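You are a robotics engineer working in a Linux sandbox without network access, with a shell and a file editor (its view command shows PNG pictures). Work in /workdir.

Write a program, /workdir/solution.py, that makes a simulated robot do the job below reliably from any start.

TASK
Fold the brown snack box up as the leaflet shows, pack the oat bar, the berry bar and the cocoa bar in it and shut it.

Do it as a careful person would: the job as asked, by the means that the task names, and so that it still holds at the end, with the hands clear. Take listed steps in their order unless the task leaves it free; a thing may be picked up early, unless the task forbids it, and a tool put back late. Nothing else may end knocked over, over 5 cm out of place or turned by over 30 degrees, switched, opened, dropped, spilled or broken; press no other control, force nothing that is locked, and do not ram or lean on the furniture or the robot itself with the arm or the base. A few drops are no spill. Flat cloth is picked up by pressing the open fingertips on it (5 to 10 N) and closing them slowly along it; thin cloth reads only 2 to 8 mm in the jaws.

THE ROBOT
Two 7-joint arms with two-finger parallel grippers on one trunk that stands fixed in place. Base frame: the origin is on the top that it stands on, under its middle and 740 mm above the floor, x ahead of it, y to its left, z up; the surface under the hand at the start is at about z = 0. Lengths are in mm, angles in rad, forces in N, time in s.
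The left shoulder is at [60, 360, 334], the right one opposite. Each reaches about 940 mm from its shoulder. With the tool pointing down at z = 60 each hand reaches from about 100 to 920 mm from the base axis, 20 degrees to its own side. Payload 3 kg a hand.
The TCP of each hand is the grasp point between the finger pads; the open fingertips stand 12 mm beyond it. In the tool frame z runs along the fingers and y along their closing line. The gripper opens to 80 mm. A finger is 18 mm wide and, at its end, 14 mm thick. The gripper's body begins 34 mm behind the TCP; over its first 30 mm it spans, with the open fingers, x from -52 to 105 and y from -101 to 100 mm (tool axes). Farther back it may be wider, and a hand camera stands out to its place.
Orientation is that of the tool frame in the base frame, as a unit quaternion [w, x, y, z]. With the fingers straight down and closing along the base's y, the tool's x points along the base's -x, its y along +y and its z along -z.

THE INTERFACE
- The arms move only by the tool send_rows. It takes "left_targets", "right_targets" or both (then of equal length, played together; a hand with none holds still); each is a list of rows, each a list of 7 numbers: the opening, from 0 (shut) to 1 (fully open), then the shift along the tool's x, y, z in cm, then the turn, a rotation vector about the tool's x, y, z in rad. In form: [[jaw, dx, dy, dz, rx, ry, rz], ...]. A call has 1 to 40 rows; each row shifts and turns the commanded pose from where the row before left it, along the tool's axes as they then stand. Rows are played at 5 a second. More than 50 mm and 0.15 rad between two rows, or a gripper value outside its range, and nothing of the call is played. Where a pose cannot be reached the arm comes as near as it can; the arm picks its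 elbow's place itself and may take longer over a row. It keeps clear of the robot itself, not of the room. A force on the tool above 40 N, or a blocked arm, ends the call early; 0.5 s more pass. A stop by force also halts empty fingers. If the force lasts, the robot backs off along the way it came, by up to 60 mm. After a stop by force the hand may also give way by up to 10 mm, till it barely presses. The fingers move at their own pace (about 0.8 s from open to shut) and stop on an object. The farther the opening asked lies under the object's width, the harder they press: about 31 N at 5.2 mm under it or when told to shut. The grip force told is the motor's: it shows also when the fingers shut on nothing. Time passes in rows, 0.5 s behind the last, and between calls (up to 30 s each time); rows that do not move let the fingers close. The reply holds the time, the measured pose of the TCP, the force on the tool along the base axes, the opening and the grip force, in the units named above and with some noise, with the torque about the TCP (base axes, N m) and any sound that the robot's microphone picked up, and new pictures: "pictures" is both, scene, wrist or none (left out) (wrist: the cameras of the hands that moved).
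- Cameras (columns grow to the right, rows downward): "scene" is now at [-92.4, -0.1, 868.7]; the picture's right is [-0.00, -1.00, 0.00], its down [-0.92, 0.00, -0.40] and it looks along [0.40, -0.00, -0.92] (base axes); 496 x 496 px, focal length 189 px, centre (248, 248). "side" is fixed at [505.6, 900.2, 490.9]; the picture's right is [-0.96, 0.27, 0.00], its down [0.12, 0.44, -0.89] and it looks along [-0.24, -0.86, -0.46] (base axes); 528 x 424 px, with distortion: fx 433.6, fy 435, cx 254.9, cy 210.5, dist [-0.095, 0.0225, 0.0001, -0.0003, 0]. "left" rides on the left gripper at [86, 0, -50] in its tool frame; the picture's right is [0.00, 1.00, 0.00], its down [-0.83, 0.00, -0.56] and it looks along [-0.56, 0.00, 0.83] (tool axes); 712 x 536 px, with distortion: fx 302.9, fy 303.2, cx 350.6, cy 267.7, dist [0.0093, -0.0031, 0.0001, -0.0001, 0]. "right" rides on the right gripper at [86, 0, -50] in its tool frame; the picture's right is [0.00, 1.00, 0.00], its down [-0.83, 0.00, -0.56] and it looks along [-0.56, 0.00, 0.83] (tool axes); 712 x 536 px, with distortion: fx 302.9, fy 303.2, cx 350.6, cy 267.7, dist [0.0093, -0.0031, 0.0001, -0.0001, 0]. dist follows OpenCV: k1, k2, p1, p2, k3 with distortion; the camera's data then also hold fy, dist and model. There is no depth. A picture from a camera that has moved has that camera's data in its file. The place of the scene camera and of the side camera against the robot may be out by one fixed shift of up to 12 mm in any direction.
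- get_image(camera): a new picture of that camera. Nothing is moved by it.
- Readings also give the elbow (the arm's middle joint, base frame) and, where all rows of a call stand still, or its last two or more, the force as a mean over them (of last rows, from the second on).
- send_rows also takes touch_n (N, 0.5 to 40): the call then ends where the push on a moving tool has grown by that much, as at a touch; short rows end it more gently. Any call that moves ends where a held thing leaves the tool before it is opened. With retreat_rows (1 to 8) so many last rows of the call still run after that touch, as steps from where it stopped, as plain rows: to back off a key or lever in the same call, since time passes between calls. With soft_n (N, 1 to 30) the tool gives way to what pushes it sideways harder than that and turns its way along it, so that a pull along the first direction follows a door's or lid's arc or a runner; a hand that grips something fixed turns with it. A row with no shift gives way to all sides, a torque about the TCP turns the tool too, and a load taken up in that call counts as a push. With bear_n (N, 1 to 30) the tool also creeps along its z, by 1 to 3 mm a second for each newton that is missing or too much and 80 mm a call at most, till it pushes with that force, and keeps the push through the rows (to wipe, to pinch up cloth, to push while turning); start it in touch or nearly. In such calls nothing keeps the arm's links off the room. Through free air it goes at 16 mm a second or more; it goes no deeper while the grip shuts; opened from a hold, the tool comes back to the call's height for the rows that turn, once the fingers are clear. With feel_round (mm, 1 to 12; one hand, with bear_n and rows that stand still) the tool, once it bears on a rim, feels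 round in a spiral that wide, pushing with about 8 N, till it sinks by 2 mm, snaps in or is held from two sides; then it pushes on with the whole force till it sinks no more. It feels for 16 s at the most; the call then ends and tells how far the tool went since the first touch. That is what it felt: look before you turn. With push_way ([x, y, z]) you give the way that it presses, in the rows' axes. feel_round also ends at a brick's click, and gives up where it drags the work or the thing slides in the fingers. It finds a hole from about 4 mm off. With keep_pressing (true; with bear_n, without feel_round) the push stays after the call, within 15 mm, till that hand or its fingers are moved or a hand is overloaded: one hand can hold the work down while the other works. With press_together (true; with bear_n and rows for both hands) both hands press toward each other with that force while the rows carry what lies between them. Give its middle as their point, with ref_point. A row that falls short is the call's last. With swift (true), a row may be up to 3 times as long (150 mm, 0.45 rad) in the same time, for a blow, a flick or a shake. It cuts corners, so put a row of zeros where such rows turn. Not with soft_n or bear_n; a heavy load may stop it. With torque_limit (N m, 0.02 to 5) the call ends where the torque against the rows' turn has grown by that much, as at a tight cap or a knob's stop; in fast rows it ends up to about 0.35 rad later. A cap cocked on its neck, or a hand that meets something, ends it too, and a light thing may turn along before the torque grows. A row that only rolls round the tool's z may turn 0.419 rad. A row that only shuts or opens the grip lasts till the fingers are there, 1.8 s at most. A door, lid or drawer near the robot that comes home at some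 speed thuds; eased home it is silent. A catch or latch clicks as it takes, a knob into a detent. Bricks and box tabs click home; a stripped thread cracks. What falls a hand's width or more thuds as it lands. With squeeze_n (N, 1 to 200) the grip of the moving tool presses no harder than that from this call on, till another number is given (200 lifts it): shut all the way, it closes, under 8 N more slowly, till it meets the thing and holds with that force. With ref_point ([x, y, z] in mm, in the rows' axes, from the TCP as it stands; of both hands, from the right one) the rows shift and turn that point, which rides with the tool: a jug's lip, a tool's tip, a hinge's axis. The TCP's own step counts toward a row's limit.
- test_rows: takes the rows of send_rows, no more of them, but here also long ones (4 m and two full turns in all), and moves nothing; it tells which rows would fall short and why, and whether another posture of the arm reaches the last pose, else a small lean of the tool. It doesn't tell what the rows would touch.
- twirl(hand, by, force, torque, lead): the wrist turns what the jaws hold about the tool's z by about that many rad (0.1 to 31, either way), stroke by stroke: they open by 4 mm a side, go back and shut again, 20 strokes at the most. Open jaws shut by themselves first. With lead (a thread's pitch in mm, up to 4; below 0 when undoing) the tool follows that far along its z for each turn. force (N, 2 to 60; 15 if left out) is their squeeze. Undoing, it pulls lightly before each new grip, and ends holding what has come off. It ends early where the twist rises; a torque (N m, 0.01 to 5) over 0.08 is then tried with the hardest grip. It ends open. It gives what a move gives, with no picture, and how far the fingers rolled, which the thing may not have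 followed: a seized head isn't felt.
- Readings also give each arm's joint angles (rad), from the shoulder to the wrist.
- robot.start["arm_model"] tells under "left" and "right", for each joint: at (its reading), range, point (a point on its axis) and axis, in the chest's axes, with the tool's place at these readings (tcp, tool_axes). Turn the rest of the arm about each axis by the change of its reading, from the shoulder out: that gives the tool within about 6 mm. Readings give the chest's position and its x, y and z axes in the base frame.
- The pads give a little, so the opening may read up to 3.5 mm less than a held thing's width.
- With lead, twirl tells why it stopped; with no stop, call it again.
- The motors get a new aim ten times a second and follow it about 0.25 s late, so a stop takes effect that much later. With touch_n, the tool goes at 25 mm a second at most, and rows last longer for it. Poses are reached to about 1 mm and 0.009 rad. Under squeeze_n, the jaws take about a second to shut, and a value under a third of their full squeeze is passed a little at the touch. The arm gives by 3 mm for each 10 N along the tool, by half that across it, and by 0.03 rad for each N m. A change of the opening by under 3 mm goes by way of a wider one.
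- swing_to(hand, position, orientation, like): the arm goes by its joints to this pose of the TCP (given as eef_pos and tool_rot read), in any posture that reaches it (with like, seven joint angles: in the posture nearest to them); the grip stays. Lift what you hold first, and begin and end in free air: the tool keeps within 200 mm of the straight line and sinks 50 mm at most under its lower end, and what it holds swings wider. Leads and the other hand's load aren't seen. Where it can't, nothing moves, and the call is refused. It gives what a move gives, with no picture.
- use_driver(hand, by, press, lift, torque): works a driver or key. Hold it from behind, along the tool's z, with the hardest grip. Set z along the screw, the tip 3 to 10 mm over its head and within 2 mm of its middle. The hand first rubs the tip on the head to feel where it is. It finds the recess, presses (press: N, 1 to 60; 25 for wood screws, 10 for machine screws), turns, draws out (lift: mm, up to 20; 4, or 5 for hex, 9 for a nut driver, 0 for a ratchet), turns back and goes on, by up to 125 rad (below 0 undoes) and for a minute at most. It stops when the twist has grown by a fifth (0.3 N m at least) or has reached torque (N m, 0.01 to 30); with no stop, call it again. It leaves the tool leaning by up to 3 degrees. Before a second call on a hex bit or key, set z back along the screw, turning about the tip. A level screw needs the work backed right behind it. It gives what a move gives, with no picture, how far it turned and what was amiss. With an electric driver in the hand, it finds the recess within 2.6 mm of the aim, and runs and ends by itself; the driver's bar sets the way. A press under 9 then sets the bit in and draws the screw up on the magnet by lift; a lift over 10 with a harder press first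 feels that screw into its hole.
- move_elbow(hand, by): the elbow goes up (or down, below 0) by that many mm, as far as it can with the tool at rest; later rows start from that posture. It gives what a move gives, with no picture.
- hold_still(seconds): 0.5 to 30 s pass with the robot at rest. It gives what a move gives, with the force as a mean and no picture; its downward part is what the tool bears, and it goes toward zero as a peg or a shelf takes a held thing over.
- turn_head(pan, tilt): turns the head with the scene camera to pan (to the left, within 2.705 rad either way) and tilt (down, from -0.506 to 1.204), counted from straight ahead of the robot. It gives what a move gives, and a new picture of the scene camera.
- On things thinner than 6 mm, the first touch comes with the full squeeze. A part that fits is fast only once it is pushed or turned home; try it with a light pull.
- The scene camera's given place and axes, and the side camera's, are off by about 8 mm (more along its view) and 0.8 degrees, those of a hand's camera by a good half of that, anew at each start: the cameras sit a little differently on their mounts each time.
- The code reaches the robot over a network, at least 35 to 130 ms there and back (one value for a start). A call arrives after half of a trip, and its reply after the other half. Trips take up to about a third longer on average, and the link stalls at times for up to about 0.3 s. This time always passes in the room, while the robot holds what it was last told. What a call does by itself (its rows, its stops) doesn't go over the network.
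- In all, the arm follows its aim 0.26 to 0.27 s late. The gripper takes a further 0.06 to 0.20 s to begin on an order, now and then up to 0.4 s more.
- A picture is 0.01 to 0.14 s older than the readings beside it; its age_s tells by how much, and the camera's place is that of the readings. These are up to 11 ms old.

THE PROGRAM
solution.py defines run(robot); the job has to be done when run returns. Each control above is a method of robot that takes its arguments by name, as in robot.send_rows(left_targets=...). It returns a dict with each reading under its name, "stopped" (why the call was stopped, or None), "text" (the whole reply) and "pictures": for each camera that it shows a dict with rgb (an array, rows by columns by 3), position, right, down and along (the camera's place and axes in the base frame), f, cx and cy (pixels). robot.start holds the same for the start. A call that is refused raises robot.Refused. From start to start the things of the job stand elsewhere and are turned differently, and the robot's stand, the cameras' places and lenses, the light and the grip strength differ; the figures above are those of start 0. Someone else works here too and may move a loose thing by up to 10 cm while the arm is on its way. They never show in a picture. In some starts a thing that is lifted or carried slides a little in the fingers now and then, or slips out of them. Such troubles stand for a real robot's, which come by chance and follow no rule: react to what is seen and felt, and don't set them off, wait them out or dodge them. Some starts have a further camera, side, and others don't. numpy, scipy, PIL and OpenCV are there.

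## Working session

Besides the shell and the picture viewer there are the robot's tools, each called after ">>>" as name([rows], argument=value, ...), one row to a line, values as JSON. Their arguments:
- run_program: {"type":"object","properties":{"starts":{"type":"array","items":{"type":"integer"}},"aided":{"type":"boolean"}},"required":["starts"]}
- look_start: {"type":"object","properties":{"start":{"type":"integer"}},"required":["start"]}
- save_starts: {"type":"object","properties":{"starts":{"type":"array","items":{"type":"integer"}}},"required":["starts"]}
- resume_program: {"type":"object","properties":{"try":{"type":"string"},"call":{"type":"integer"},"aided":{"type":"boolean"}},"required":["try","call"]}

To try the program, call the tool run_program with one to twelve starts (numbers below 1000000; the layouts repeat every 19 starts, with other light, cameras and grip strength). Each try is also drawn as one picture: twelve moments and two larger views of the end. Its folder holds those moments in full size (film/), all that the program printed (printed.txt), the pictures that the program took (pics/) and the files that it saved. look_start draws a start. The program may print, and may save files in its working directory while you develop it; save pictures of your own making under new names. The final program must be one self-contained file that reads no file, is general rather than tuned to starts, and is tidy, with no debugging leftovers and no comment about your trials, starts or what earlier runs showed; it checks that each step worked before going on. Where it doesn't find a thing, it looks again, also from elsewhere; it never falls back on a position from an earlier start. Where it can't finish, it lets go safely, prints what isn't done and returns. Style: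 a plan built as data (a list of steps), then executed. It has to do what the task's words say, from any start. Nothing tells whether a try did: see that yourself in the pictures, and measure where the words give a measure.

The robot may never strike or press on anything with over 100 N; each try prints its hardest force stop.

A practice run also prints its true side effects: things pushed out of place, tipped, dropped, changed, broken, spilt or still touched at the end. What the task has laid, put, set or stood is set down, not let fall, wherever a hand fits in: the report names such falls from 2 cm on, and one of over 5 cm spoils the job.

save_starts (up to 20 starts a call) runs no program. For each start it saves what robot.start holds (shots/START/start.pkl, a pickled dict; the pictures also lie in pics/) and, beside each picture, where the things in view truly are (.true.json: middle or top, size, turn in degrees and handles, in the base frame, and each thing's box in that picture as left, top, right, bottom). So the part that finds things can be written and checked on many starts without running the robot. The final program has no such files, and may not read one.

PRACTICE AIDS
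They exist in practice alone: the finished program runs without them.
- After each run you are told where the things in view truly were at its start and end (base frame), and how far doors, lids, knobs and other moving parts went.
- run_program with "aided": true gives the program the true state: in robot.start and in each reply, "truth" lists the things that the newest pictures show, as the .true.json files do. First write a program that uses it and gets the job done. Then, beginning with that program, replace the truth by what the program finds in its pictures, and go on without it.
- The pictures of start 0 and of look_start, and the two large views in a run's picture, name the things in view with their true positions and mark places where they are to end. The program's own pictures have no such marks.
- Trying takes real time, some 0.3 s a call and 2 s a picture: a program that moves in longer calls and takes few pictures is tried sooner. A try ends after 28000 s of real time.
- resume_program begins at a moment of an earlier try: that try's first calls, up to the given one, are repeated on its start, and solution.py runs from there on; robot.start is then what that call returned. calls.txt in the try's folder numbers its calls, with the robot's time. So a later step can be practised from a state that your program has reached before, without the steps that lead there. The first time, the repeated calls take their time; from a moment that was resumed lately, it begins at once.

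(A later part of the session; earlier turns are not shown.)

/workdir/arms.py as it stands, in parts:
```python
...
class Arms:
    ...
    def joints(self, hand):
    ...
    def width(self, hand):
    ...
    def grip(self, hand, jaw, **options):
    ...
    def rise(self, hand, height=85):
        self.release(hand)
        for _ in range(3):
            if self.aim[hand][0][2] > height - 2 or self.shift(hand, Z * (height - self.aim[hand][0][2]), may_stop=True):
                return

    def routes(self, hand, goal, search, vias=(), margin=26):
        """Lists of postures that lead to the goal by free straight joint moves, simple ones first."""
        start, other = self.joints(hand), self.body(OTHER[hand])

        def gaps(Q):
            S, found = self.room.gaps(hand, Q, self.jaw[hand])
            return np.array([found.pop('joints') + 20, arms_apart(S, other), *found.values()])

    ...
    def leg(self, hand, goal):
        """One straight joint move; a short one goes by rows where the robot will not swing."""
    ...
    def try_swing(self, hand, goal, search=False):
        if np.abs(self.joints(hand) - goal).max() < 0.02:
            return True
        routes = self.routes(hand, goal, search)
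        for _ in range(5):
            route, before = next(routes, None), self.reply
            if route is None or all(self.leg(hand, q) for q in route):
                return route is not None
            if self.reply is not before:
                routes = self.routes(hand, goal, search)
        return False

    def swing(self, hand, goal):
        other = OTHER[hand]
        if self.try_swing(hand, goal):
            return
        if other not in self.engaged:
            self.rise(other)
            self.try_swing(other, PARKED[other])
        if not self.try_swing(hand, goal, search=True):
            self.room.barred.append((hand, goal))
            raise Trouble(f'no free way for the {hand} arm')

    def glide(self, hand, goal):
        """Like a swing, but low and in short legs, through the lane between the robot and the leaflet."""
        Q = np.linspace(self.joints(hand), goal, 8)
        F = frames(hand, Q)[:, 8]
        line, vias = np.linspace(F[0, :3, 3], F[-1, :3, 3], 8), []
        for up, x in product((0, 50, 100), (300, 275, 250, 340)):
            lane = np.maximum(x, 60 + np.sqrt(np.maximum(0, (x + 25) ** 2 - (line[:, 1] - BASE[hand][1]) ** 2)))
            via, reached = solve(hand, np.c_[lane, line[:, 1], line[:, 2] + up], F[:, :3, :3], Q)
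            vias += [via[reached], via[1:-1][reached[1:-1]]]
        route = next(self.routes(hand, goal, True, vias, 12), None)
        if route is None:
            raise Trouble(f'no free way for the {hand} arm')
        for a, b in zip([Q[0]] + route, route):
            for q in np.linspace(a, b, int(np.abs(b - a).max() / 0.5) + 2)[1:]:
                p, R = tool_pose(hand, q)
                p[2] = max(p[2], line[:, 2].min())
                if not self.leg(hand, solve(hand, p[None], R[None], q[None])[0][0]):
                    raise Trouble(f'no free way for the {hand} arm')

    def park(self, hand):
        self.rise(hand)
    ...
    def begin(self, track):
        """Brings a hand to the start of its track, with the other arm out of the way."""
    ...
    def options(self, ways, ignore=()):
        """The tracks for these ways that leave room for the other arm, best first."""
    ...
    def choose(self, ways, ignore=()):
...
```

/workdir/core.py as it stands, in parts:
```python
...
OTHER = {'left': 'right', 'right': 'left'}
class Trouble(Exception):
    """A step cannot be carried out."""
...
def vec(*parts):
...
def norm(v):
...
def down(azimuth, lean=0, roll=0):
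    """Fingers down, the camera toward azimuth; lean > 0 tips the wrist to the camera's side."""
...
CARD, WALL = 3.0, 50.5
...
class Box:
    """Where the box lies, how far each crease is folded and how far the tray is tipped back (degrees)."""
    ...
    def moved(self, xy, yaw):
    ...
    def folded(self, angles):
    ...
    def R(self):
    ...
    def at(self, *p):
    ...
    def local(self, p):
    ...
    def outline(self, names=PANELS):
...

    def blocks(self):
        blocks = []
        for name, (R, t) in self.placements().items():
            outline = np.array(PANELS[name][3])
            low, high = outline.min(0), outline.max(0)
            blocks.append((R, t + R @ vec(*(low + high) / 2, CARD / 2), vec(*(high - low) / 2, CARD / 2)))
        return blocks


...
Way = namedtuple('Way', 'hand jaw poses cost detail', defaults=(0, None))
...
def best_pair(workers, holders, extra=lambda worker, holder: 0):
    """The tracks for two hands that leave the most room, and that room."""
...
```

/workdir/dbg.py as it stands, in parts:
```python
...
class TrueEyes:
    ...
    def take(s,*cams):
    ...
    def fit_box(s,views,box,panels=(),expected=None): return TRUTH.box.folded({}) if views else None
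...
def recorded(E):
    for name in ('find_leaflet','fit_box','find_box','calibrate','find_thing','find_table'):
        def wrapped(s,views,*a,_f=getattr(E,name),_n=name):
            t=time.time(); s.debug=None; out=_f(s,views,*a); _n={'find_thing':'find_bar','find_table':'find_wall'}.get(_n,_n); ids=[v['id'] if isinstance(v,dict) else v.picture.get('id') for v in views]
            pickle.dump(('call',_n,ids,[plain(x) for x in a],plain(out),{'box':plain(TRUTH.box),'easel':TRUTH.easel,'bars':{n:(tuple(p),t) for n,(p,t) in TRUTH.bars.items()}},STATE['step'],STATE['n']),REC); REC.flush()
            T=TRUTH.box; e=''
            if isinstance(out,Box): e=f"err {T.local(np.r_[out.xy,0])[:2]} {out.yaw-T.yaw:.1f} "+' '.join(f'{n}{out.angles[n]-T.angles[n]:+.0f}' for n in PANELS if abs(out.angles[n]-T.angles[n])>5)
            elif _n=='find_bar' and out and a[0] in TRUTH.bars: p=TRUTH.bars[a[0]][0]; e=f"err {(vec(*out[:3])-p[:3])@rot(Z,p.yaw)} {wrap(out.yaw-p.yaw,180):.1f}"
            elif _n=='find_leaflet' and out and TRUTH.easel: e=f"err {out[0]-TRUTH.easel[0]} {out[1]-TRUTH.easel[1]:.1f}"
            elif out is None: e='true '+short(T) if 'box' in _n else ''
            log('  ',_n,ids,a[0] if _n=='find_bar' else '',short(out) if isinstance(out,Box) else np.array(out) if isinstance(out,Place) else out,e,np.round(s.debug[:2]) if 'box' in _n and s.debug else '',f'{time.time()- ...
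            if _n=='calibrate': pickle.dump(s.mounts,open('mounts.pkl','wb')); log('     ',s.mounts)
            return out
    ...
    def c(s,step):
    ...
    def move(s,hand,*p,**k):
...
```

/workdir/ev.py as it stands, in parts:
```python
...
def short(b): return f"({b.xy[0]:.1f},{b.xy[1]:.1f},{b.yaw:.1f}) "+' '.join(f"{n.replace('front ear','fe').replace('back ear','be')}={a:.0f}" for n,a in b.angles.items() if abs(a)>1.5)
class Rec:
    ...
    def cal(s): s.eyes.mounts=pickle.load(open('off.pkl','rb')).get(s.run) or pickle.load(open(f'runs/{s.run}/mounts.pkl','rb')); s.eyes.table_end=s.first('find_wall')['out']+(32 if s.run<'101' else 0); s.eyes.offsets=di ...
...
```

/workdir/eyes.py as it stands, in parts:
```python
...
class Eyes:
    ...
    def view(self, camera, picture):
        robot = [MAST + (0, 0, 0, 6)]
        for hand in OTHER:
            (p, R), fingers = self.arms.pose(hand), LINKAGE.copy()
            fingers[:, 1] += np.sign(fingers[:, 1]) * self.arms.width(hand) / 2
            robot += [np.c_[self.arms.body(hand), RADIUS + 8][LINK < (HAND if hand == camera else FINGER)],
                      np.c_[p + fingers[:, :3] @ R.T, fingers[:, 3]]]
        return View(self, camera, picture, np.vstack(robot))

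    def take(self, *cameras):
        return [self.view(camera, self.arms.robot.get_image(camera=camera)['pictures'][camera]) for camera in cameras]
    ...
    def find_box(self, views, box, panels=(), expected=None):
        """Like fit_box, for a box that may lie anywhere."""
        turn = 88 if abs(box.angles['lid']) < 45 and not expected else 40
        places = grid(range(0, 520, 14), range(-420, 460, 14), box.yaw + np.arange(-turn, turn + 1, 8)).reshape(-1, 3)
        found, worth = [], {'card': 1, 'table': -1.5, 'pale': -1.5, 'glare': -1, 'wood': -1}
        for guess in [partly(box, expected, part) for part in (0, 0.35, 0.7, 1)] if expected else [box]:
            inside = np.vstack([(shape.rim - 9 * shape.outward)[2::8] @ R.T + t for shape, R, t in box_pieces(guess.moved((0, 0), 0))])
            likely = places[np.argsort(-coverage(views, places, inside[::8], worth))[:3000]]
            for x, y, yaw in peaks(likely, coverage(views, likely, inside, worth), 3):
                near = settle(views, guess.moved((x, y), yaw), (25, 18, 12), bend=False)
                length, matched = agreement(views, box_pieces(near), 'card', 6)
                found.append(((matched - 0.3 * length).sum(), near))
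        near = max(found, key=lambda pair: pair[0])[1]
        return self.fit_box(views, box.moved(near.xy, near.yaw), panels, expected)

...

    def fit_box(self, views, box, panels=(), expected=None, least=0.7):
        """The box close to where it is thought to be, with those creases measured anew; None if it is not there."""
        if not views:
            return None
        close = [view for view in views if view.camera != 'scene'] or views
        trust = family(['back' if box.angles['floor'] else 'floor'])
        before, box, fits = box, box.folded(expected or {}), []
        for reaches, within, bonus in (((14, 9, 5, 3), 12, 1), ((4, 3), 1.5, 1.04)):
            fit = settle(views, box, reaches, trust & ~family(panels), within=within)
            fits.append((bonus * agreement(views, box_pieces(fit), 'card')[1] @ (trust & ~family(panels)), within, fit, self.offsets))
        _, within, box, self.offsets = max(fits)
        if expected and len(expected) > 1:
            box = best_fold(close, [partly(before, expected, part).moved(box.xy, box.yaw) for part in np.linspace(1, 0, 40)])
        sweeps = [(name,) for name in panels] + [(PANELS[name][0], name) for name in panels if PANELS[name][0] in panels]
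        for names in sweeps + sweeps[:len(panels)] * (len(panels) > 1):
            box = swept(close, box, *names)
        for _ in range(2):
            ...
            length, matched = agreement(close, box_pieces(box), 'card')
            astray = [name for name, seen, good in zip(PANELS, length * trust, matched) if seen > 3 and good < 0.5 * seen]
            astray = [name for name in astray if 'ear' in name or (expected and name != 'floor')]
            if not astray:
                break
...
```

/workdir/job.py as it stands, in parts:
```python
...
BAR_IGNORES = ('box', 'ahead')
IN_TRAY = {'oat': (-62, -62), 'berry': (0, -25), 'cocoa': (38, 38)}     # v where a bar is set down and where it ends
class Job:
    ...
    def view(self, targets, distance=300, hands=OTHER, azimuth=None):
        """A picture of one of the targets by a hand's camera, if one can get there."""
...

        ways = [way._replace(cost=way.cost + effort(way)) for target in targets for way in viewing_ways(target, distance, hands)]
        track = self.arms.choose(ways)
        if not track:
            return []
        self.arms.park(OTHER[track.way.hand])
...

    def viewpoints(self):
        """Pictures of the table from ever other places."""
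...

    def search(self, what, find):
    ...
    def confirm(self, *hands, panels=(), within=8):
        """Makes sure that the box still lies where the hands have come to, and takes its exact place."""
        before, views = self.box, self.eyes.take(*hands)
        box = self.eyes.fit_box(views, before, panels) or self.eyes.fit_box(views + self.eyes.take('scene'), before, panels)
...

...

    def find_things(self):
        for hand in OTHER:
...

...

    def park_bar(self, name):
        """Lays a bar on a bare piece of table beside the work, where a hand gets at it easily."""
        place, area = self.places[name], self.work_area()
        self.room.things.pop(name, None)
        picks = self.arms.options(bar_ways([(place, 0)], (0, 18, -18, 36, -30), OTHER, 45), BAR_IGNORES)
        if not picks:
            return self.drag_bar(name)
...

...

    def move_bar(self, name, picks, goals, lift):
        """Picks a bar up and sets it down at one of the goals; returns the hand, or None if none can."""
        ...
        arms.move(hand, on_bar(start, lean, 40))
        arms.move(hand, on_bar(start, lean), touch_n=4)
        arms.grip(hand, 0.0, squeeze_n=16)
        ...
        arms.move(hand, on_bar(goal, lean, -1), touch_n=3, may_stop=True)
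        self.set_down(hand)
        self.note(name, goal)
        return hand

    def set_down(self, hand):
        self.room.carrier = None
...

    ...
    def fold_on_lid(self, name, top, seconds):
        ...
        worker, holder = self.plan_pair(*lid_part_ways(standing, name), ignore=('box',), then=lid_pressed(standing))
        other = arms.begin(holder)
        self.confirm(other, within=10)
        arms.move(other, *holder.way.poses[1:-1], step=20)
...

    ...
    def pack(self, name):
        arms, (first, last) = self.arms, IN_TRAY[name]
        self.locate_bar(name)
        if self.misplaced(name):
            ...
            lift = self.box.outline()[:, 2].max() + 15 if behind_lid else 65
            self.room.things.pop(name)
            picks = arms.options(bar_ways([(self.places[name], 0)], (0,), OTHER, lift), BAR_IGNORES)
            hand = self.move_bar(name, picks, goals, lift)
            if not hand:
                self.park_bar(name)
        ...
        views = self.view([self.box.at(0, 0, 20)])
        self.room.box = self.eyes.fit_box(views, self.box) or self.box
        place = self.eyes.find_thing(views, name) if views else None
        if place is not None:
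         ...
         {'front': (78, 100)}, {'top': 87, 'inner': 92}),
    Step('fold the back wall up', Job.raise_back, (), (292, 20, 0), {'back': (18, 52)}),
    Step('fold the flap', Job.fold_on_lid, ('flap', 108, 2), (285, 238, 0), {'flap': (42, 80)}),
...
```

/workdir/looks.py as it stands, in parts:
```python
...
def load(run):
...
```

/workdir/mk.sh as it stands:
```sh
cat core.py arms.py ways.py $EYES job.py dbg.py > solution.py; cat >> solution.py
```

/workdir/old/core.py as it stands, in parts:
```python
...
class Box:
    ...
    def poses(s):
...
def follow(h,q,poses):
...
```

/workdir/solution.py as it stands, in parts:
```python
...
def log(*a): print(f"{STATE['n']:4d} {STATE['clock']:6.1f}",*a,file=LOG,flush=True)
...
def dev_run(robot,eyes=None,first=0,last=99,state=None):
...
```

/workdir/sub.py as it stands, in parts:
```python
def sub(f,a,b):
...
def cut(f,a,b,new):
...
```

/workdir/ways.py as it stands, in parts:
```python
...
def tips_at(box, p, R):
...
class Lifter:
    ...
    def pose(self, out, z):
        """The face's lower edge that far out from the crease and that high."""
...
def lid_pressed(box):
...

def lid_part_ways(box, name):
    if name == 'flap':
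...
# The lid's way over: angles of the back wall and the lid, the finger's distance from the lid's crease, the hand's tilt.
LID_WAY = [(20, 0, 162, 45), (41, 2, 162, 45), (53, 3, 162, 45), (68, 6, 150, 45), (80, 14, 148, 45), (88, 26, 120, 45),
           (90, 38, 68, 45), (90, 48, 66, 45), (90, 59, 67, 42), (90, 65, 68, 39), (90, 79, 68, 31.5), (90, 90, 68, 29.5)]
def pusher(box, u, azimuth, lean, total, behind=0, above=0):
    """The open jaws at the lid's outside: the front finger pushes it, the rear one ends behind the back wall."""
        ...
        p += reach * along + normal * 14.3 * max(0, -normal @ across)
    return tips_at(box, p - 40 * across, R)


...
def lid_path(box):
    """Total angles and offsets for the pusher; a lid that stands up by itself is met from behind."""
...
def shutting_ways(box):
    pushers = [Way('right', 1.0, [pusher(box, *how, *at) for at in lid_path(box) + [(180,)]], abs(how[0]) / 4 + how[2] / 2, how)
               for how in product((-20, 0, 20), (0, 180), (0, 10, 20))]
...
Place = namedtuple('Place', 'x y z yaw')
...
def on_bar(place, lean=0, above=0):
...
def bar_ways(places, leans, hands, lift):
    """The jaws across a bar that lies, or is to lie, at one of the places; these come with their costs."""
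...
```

```bash
cd /workdir && sed -i 's/fit_box (\\\[\[^\]\]\*\\\]) \\(/fit_box (\\[[^]]*\\]) +\\(/' st2.py && grep -n "re.search" st2.py; grep -m2 "fit_box" runs/101_start62/log.txt; python st2.py 101
```

```text
6:        m=re.search(r'^ *(\d+).*fit_box (\[[^]]*\]) +\(.*err \[ *(\S+) +(\S+) *\] (\S+) (.*?)\[ *([\d.]+) +([\d.]+) *\]',l)
   7    6.6    fit_box [1, 2, 3]  (105.0,-200.9,5.8)  err [-1.8 -5.7] 0.3  [101. 101.] 0.3s
  23   33.7    fit_box [6, 7, 8]  (107.8,-200.5,5.7)  err [ 1.  -5.6] 0.2  [101. 101.] 0.3s
139 median abs [0.7 0.6 0.1] 95% [ 2.8 12.2  0.5] ratio pct [0.75 0.84 0.97]
1_start60 7 3 3.2 0.1 -0.1 1.0 124.0  
1_start60 23 3 3.5 -1.4 -0.0 1.0 124.0  
1_start60 523 2 -1.8 -80.5 0.2 0.71 242.0 floor-34 side--76 fe--7 be+-85 be--32 front-5 top+17 inner-9
1_start60 537 2 3.0 -39.7 0.8 0.75 244.0 fe--91 be+-101 be--97 top+16 inner-9 back-7 lid+27 wing++14 
1_start60 541 2 -0.7 -28.3 -0.4 0.84 62.0 side--7 fe--90 be+-80 be--85 front-6 top+16 inner-9 back-10 
1_start60 547 1 0.5 -17.2 -0.6 0.83 66.0 side--6 fe--90 be+-79 be--85 front-6 top+16 inner-9 back-13 
1_start60 549 1 -0.2 -17.3 -0.5 0.86 84.0 fe--90 be+-79 be--85 front-5 top+16 inner-9 back-13 lid+23 w
1_start60 555 1 0.2 -16.9 -0.4 0.88 85.0 fe--90 be+-78 be--85 front-5 top+16 inner-9 back-13 lid+23 w
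1_start60 560 2 -0.9 -0.5 -0.3 0.84 25.0 side--5 fe--90 be+-78 be--37 front-6 top+16 inner-9 back-12 
1_start60 611 1 -1.6 0.9 0.0 0.88 77.0 fe--9 be--36 top+16 inner-9 back-7 lid+11 
1_start60 617 1 0.4 0.9 -0.3 0.9 68.0 fe--9 be--36 top+16 inner-9 back-6 lid+10 
1_start60 742 1 -1.1 -23.4 -0.1 0.8 170.0 fe+-5 fe--5 be++29 be-+29 top+16 inner-9 
1_start60 746 1 -0.6 -11.7 0.1 0.86 76.0 fe+-5 fe--5 be++22 be-+29 top+16 inner-9 
1_start60 752 1 -1.1 -10.3 0.3 0.75 96.0 be++21 be-+29 top+16 inner-9 
1_start60 758 2 -0.8 -0.0 0.0 0.8 357.0 fe+-5 be++20 be-+28 top+15 inner-8 lid+5 flap-10 
1_start62 7 3 -1.8 -5.7 0.3 1.0 101.0  
1_start62 23 3 1.0 -5.6 0.2 1.0 101.0  
1_start62 45 3 1.3 -3.5 0.2 1.0 101.0  
1_start62 291 1 -3.3 0.3 0.7 0.98 91.0 fe++8 
1_start62 354 1 2.8 -1.9 -0.0 0.97 80.0  
1_start62 489 1 -3.1 -1.3 0.5 0.98 55.0 fe+-7 fe--8 top-7 inner-10 
1_start62 577 1 1.1 0.2 0.1 0.89 70.0 fe+-9 fe--9 top-7 inner-11 
1_start62 689 1 -5.9 -4.0 1.5 0.97 60.0 fe+-9 fe--8 top-10 inner-11 lid-7 flap-24 
1_start62 691 1 -5.9 -3.8 1.5 0.98 65.0 fe+-9 fe--8 top-10 inner-11 lid-7 flap-24 
```

```bash
cd /workdir && cat > e1.py <<'E'
from sub import *
# eyes
sub('eyes.py',"        return self.fit_box(views, box.moved(near.xy, near.yaw), panels, expected)","        return self.fit_box(views, box.moved(near.xy, near.yaw), panels, expected, thorough=True)")
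sub('eyes.py',"def fit_box(self, views, box, panels=(), expected=None, least=0.7):","def fit_box(self, views, box, panels=(), expected=None, least=0.85, thorough=False):")
sub('eyes.py',"""            astray = [name for name in astray if 'ear' in name or (expected and name != 'floor')]
""","""            astray = [name for name in ['back'] * ('lid' in astray) + astray if 'ear' in name or (thorough and name != 'floor')]
""")
sub('eyes.py',"""                      np.c_[p + fingers[:, :3] @ R.T, fingers[:, 3]]]
""","""                      np.c_[p + fingers[:, :3] @ R.T, fingers[:, 3]]]
            if hand == self.arms.room.carrier:
                robot += [np.r_[p + R @ vec(x, 0, 10), 24] for x in range(-54, 55, 18)]
""")
# core
sub('core.py',"""    def blocks(self):
""","""    def hull(self, names):
        \"\"\"One upright block round these panels, from the table up.\"\"\"
        points = self.local(self.outline(names))
        low, high = points.min(0) * (1, 1, 0), points.max(0)
        return self.R, self.at(*(low + high) / 2), (high - low) / 2

    def blocks(self):
""")
# ways
sub('ways.py',"""    return tips_at(box, p - 40 * across, R)
""","""    jaw = np.interp(total, (12, 28), (0, 1))
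    return (*tips_at(box, p - 40 * jaw * across, R), jaw)
""")
sub('ways.py',"LID_WAY = [(20, 0, 162, 45),","LID_WAY = [(5, 0, 162, 45), (28, 0, 162, 45),")
sub('ways.py',"[pusher(box, *how, *at) for at in lid_path(box) + [(180,)]]","[pusher(box, *how, *at)[:2] for at in lid_path(box) + [(180,)]]")
sub('ways.py',"""def lid_part_ways(""","""def righting_ways(box):
    \"\"\"The shut hand comes down on a tray that has stayed tipped.\"\"\"
    return [Way(hand, 0.0, [box.pose((0, 5, z), down(azimuth)) for z in (215, 75)]) for azimuth, hand in product((90, -90), OTHER)]


def lid_part_ways(""")
# job
cut('job.py',"        track = self.arms.choose(ways)\n        if not track:\n            return []","    def viewpoints(","""        for _ in range(3):
            track = self.arms.choose(ways)
            if track:
                self.arms.park(OTHER[track.way.hand])
                self.arms.rise(track.way.hand)
                self.arms.grip(track.way.hand, 1.0)
                if self.arms.try_swing(track.way.hand, track.Q[0], search=True):
                    return self.eyes.take(track.way.hand)
        return []

""")
sub('arms.py',"""        if not self.try_swing(hand, goal, search=True):
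            self.room.barred.append((hand, goal))
""","""        if not self.try_swing(hand, goal, search=True):
""")
sub('arms.py',"""            if route is None or all(self.leg(hand, q) for q in route):
                return route is not None
            if self.reply is not before:
                routes = self.routes(hand, goal, search)
        return False
""","""            if route is None:
                break
            if all(self.leg(hand, q) for q in route):
                return True
            if np.abs(self.joints(hand) - before).max() > 0.05:
                routes = self.routes(hand, goal, search)
        if search:
            self.room.barred.append((hand, goal))
        return False
""")
sub('arms.py',"route, before = next(routes, None), self.reply","route, before = next(routes, None), self.joints(hand)")
cut('job.py',"        before, views = self.box, self.eyes.take(*hands)","    def find_things(","""        def stayed(box, within):
            return box and norm(box.xy - before.xy) < within and abs(box.yaw - before.yaw) < within / 2.5

        before, views = self.box, self.eyes.take(*hands)
        box = self.eyes.fit_box(views, before, panels)
        if not stayed(box, 3.5):
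            box = self.eyes.fit_box(views + self.eyes.take('scene'), before, panels)
        self.room.box = box or before
        if not stayed(box, within):
            raise Trouble('the box is not where it was')

    def recognise(self, views, panels=(), expected=None):
        return (self.eyes.fit_box(views, self.box, panels, expected, 0.9, thorough=True)
                or self.eyes.find_box(views, self.box, panels, expected))

    def inspect(self, panels=(), expected=None):
        \"\"\"Looks at the box from above and measures those creases.\"\"\"
        for azimuth, distance in ((None, 300), (90, 330), (180, 380)):
            points = self.box.outline(panels or ['floor'])
            target = (points.min(0) + points.max(0) + self.box.at(0, 0, 0)) / 3 * (1, 1, 0) + 30 * Z
            views = self.view([target], distance, azimuth=azimuth) + self.eyes.take('scene')
            box = self.recognise(views, panels, expected)
            if box:
                self.room.box = box
                return
            self.right_tray(views)
        self.room.box = self.search('box', lambda views: self.recognise(views, panels, expected))

    def right_tray(self, views):
        \"\"\"The open box can also rest on its lid; if it does, presses the tray down again.\"\"\"
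        standing = self.box
        tipped = 10 < standing.angles['back'] < 60 and self.eyes.find_box(views, lid_pressed(standing), ('floor',))
        if tipped and tipped.angles['floor'] > 10:
            self.room.box = tipped
            track, self.room.box = self.arms.choose(righting_ways(tipped), ('box',)), tipped
            try:
                if track:
                    hand = self.arms.begin(track)
                    self.arms.move(hand, track.way.poses[1], touch_n=12, may_stop=True)
                    self.arms.rise(hand, 160)
            finally:
                self.room.box = standing.moved(tipped.xy, tipped.yaw)

""")
sub('job.py',"            track, self.room.box = self.arms.choose(righting_ways(tipped), ('box',)), tipped\n","            track = self.arms.choose(righting_ways(tipped), ('box',))\n")
sub('job.py',"""        other = arms.begin(holder)
""","""        arms.park(worker.way.hand)
        other = arms.begin(holder)
""")
sub('job.py',"""        self.room.things.pop(name, None)
        picks = self.arms.options(bar_ways([(place, 0)], (0, 18, -18, 36, -30), OTHER, 45), BAR_IGNORES)
""","""        picks = self.picks(name, (0, 18, -18, 36, -30), 45)
""")
sub('job.py',"""    def park_bar(self, name):""","""    def picks(self, name, leans, lift):
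        \"\"\"Tracks to pick a bar up; outside the tray the hand keeps out from under the raised lid.\"\"\"
        place, things = self.places[name], self.room.things
        things.pop(name, None)
        if self.box.angles['back'] > 10 and np.abs(self.box.local(vec(*place[:3]))).max() > 90:
            things['lid'] = self.box.hull(('lid', 'flap', 'wing+', 'wing-'))
        tracks = self.arms.options(bar_ways([(place, 0)], leans, OTHER, lift), BAR_IGNORES)
        things.pop('lid', None)
        return tracks

    def park_bar(self, name):""")
sub('job.py',"""            self.room.things.pop(name)
            picks = arms.options(bar_ways([(self.places[name], 0)], (0,), OTHER, lift), BAR_IGNORES)
            hand = self.move_bar(name, picks, goals, lift)
""","""            hand = self.move_bar(name, self.picks(name, (0,), lift), goals, lift, follow_box)
""")
sub('job.py',"""        arms, (first, last) = self.arms, IN_TRAY[name]
""","""        def follow_box(hand, goal):
            before = self.box
            self.room.box = self.recognise(self.eyes.take(hand, 'scene')) or before
            return Place(*self.box.at(0, first, CARD), goal.yaw + self.box.yaw - before.yaw)

        arms, (first, last) = self.arms, IN_TRAY[name]
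""")
cut('job.py',"        arms.move(hand, on_bar(start, lean), touch_n=4)","        self.set_down(hand)\n        self.note","""        arms.move(hand, on_bar(start, lean), touch_n=4, may_stop=True)
        arms.grip(hand, 0.0, squeeze_n=16)
        self.room.carrier = hand
        self.check_held(hand, name)
        arms.move(hand, on_bar(start, lean, lift), step=20)
        self.check_held(hand, name)
        arms.glide(hand, put.Q[-1])
        goal = follow(hand, goal)
        self.check_held(hand, name)
        arms.move(hand, on_bar(goal, lean, lift), on_bar(goal, lean, 24), step=20)
        arms.move(hand, on_bar(goal, lean, -1), touch_n=3, may_stop=True)
""")
sub('job.py',"def move_bar(self, name, picks, goals, lift):","def move_bar(self, name, picks, goals, lift, follow=lambda hand, goal: goal):")
sub('job.py',"    def set_down(self, hand):","""    def check_held(self, hand, name):
        if self.arms.width(hand) < 12:
            raise Trouble(f'the {name} bar is not in the fingers')

    def set_down(self, hand):""")
sub('job.py',"        self.room.box = self.eyes.fit_box(views, self.box) or self.box\n","        self.room.box = self.recognise(views) or self.box\n")
sub('dbg.py',"def wrapped(s,views,*a,_f=getattr(E,name),_n=name):","def wrapped(s,views,*a,_f=getattr(E,name),_n=name,**kw):")
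sub('dbg.py',"out=_f(s,views,*a);","out=_f(s,views,*a,**kw);")
E
cat sub.py; python e1.py; grep -n "def move_bar" -A32 job.py
```

```text
def sub(f,a,b):
    s=open(f).read(); assert s.count(a)==1,(f,a,s.count(a)); open(f,'w').write(s.replace(a,b))
def cut(f,a,b,new):
    s=open(f).read(); i=s.index(a); j=s.index(b,i); open(f,'w').write(s[:i]+new+s[j:])
242:    def move_bar(self, name, picks, goals, lift, follow=lambda hand, goal: goal):
243-        """Picks a bar up and sets it down at one of the goals; returns the hand, or None if none can."""
244-        arms = self.arms
245-        puts = {(hand, lean): arms.options(bar_ways(goals, (lean,), (hand,), lift), BAR_IGNORES)[:40]
246-                for hand, lean in {(pick.way.hand, pick.way.detail[1]) for pick in picks}}
247-        pairs = [(merit(min(pick.room, put.room), pick.cost + put.cost + 4 * norm(put.Q[-1] - pick.Q[-1])), pick, put)
248-                 for pick in picks for put in puts[pick.way.hand, pick.way.detail[1]]]
249-        if not pairs:
250-            return None
251-        _, pick, put = max(pairs, key=lambda pair: pair[0])
252-        hand, (start, lean) = pick.way.hand, pick.way.detail
253-        arms.park(OTHER[hand])
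254-        arms.begin(pick)
255-        start, goal = self.confirm_bar(hand, name, start), put.way.detail[0]
256-        arms.move(hand, on_bar(start, lean, 40))
257-        arms.move(hand, on_bar(start, lean), touch_n=4, may_stop=True)
258-        arms.grip(hand, 0.0, squeeze_n=16)
259-        self.room.carrier = hand
260-        self.check_held(hand, name)
261-        arms.move(hand, on_bar(start, lean, lift), step=20)
262-        self.check_held(hand, name)
263-        arms.glide(hand, put.Q[-1])
264-        goal = follow(hand, goal)
265-        self.check_held(hand, name)
266-        arms.move(hand, on_bar(goal, lean, lift), on_bar(goal, lean, 24), step=20)
267-        arms.move(hand, on_bar(goal, lean, -1), touch_n=3, may_stop=True)
268-        self.set_down(hand)
269-        self.note(name, goal)
270-        return hand
271-
272-    def check_held(self, hand, name):
273-        if self.arms.width(hand) < 12:
274-            raise Trouble(f'the {name} bar is not in the fingers')
```

```bash
cd /workdir && export OMP_NUM_THREADS=1 && cat > t4.py <<'E'
from ev import *
pickle.dump({**pickle.load(open('off.pkl','rb'))},open('off.pkl','wb'))
r=Rec('101_start60'); r.cal()
def call(i): return next(c for c in r.calls if c['ids'] and c['ids'][0]==i and c['fn']=='fit_box')
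st=Box(**pickle.load(open('runs/101_start60/state17.pkl','rb'))['box']).moved((297.6,231.8),0)
for ids in ([93,94],[95,96],[97,98]):
    V=r.views(ids); t=time.time()
    a=r.eyes.fit_box(V,st,('wing-',),{'wing-':95},.9,True) or r.eyes.find_box(V,st,('wing-',),{'wing-':95}); print(ids,a and short(a),np.round(r.eyes.debug[:2]))
    b=r.eyes.find_box(V,lid_pressed(st),('floor',)); print('   tipped',b and short(b),np.round(r.eyes.debug[:2]),time.time()-t)
for ids in ([106,107],[108,109]):
    V=r.views(ids); a=r.eyes.fit_box(V,st,('wing-',),{'wing-':95},.9,True) or r.eyes.find_box(V,st,('wing-',),{'wing-':95}); print(ids,a and short(a),np.round(r.eyes.debug[:2]))
    b=r.eyes.find_box(V,lid_pressed(st),('floor',)); print('   tipped',b and short(b),np.round(r.eyes.debug[:2]))
V=r.views([162]); b0=Box(**call(162)['args'][0]); a=r.eyes.fit_box(V,b0,(),None,.9,True) or r.eyes.find_box(V,b0); print(short(a),np.round(r.eyes.debug[:2]))
room=r.arms.room; room.easel=(vec(512,-56),0); room.wall=-600
for back in (12,16,22,30,38,50):
    room.box=b=a.moved((316,33),0).folded({'back':back,'lid':-2}); P,T=shutting_ways(b); w,h,rm=best_pair(room.tracks(P),room.tracks(T)); print(back,rm,w and w.way.detail)
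room.box=b=lid_pressed(a.moved((261,224),7).folded({'back':34})); print([(t.way.hand,round(t.room)) for t in room.tracks(righting_ways(b),('box',))][:4])
E
python t4.py
```

```text
[93, 94] None [168.  83.]
   tipped (260.7,222.5,7.6) floor=31 side+=88 side-=89 fe+=86 fe-=81 be+=84 be-=85 front=86 top=80 inner=84 back=29 flap=59 wing+=93 wing-=2 [102. 102.] 22.30302333831787
[95, 96] None [145.  63.]
   tipped (261.0,223.7,7.5) floor=29 side+=88 side-=89 fe+=86 fe-=81 be+=84 be-=85 front=86 top=80 inner=84 back=29 flap=60 wing+=94 wing-=2 [101. 100.] 19.542803525924683
[97, 98] None [225. 132.]
   tipped (261.2,223.7,7.4) floor=29 side+=88 side-=89 fe+=86 fe-=81 be+=84 be-=85 front=86 top=80 inner=84 back=29 flap=60 wing+=94 wing-=2 [107. 106.] 20.08388924598694
[106, 107] (225.6,198.2,12.7) side+=88 side-=87 fe+=86 fe-=81 be+=83 be-=85 front=86 top=80 inner=84 back=36 flap=60 wing+=93 wing-=8 [127. 127.]
   tipped None [94. 43.]
[108, 109] (225.7,198.0,12.7) side+=88 side-=87 fe+=86 fe-=81 be+=83 be-=85 front=86 top=80 inner=84 back=36 flap=61 wing+=93 wing-=8 [131. 131.]
   tipped None [95. 42.]Traceback (most recent call last):
  File "/workdir/t4.py", line 13, in <module>
    V=r.views([162]); b0=Box(**call(162)['args'][0]); a=r.eyes.fit_box(V,b0,(),None,.9,True) or r.eyes.find_box(V,b0); print(short(a),np.round(r.eyes.debug[:2]))
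                                                                                                                             ~~~~~^^^
  File "/workdir/ev.py", line 6, in short
    def short(b): return f"({b.xy[0]:.1f},{b.xy[1]:.1f},{b.yaw:.1f}) "+' '.join(f"{n.replace('front ear','fe').replace('back ear','be')}={a:.0f}" for n,a in b.angles.items() if abs(a)>1.5)
                             ^^^^
AttributeError: 'NoneType' object has no attribute 'xy'
```

```bash
cd /workdir && export OMP_NUM_THREADS=1 && python - <<'E'
s=open('t4.py').read()
i=s.index("for ids in ([93,94]"); j=s.index("room=r.arms.room")
s=s[:i]+'''b0=Box(**call(162)['args'][0]); print(short(b0)); ims=[]
for ids in ([162],[167,168]):
  for b in (b0,st.moved(b0.xy,b0.yaw).folded({'wing-':91})):
    V=r.views(ids); a=r.eyes.fit_box(V,b,(),None,.9,True); print(ids,a and short(a),np.round(r.eyes.debug[:2]),r.eyes.debug[4])
    a=r.eyes.find_box(V,b); print('    ',a and short(a),np.round(r.eyes.debug[:2]),r.eyes.debug[4])
a=st.folded({'wing-':91})
'''+s[j:]
exec(s)
E
```

```text
(312.2,33.2,0.3) side+=88 side-=88 fe+=84 fe-=83 be+=84 be-=89 front=88 top=102 inner=84 back=26 lid=4 flap=49 wing+=91 wing-=87
[162] None [170. 136.] ['back', 'back ear-', 'lid']
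     None [142.  91.] ['back ear+']
[162] None [185. 151.] []
     (304.0,55.0,2.3) side+=88 side-=88 fe+=86 fe-=82 be+=85 be-=85 front=87 top=80 inner=84 back=18 lid=-4 flap=60 wing+=94 wing-=92 [201. 200.] []
[167, 168] (312.5,45.5,0.2) side+=88 side-=88 fe+=82 fe-=82 be+=84 be-=87 front=86 top=102 inner=84 back=13 flap=55 wing+=92 wing-=89 [216. 213.] []
     None [213. 162.] ['back', 'lid']
[167, 168] (312.6,44.9,0.2) side+=88 side-=88 fe+=86 fe-=80 be+=83 be-=85 front=85 top=80 inner=84 back=18 lid=-4 flap=60 wing+=93 wing-=90 [215. 214.] []
     (312.6,45.0,0.1) side+=88 side-=88 fe+=86 fe-=80 be+=83 be-=85 front=86 top=80 inner=84 back=18 lid=-4 flap=60 wing+=93 wing-=90 [215. 214.] []
12 -999 None
16 8.275920954674021 (20, 180, 0)
22 17.531635161865555 (0, 180, 10)
30 17.52640454427281 (0, 180, 10)
38 17.063181568671393 (0, 180, 10)
50 17.531635161865555 (0, 180, 10)
[('right', 117), ('right', 117), ('right', 93), ('right', 45)]
```

```bash
cd /workdir && python - <<'E'
from sub import *
sub('job.py',"{'back': (18, 52)}","{'back': (24, 50)}")
E
cat > mkdev.sh <<'X'
EYES=eyes.py sh mk.sh <<E
def run(robot): dev_run(robot, Eyes)
E
python -c "import solution" && rm -f log.txt looks.pkl; python -m pyflakes solution.py 2>/dev/null | head; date
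X
sh mkdev.sh
```

```text
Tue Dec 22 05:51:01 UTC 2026
```

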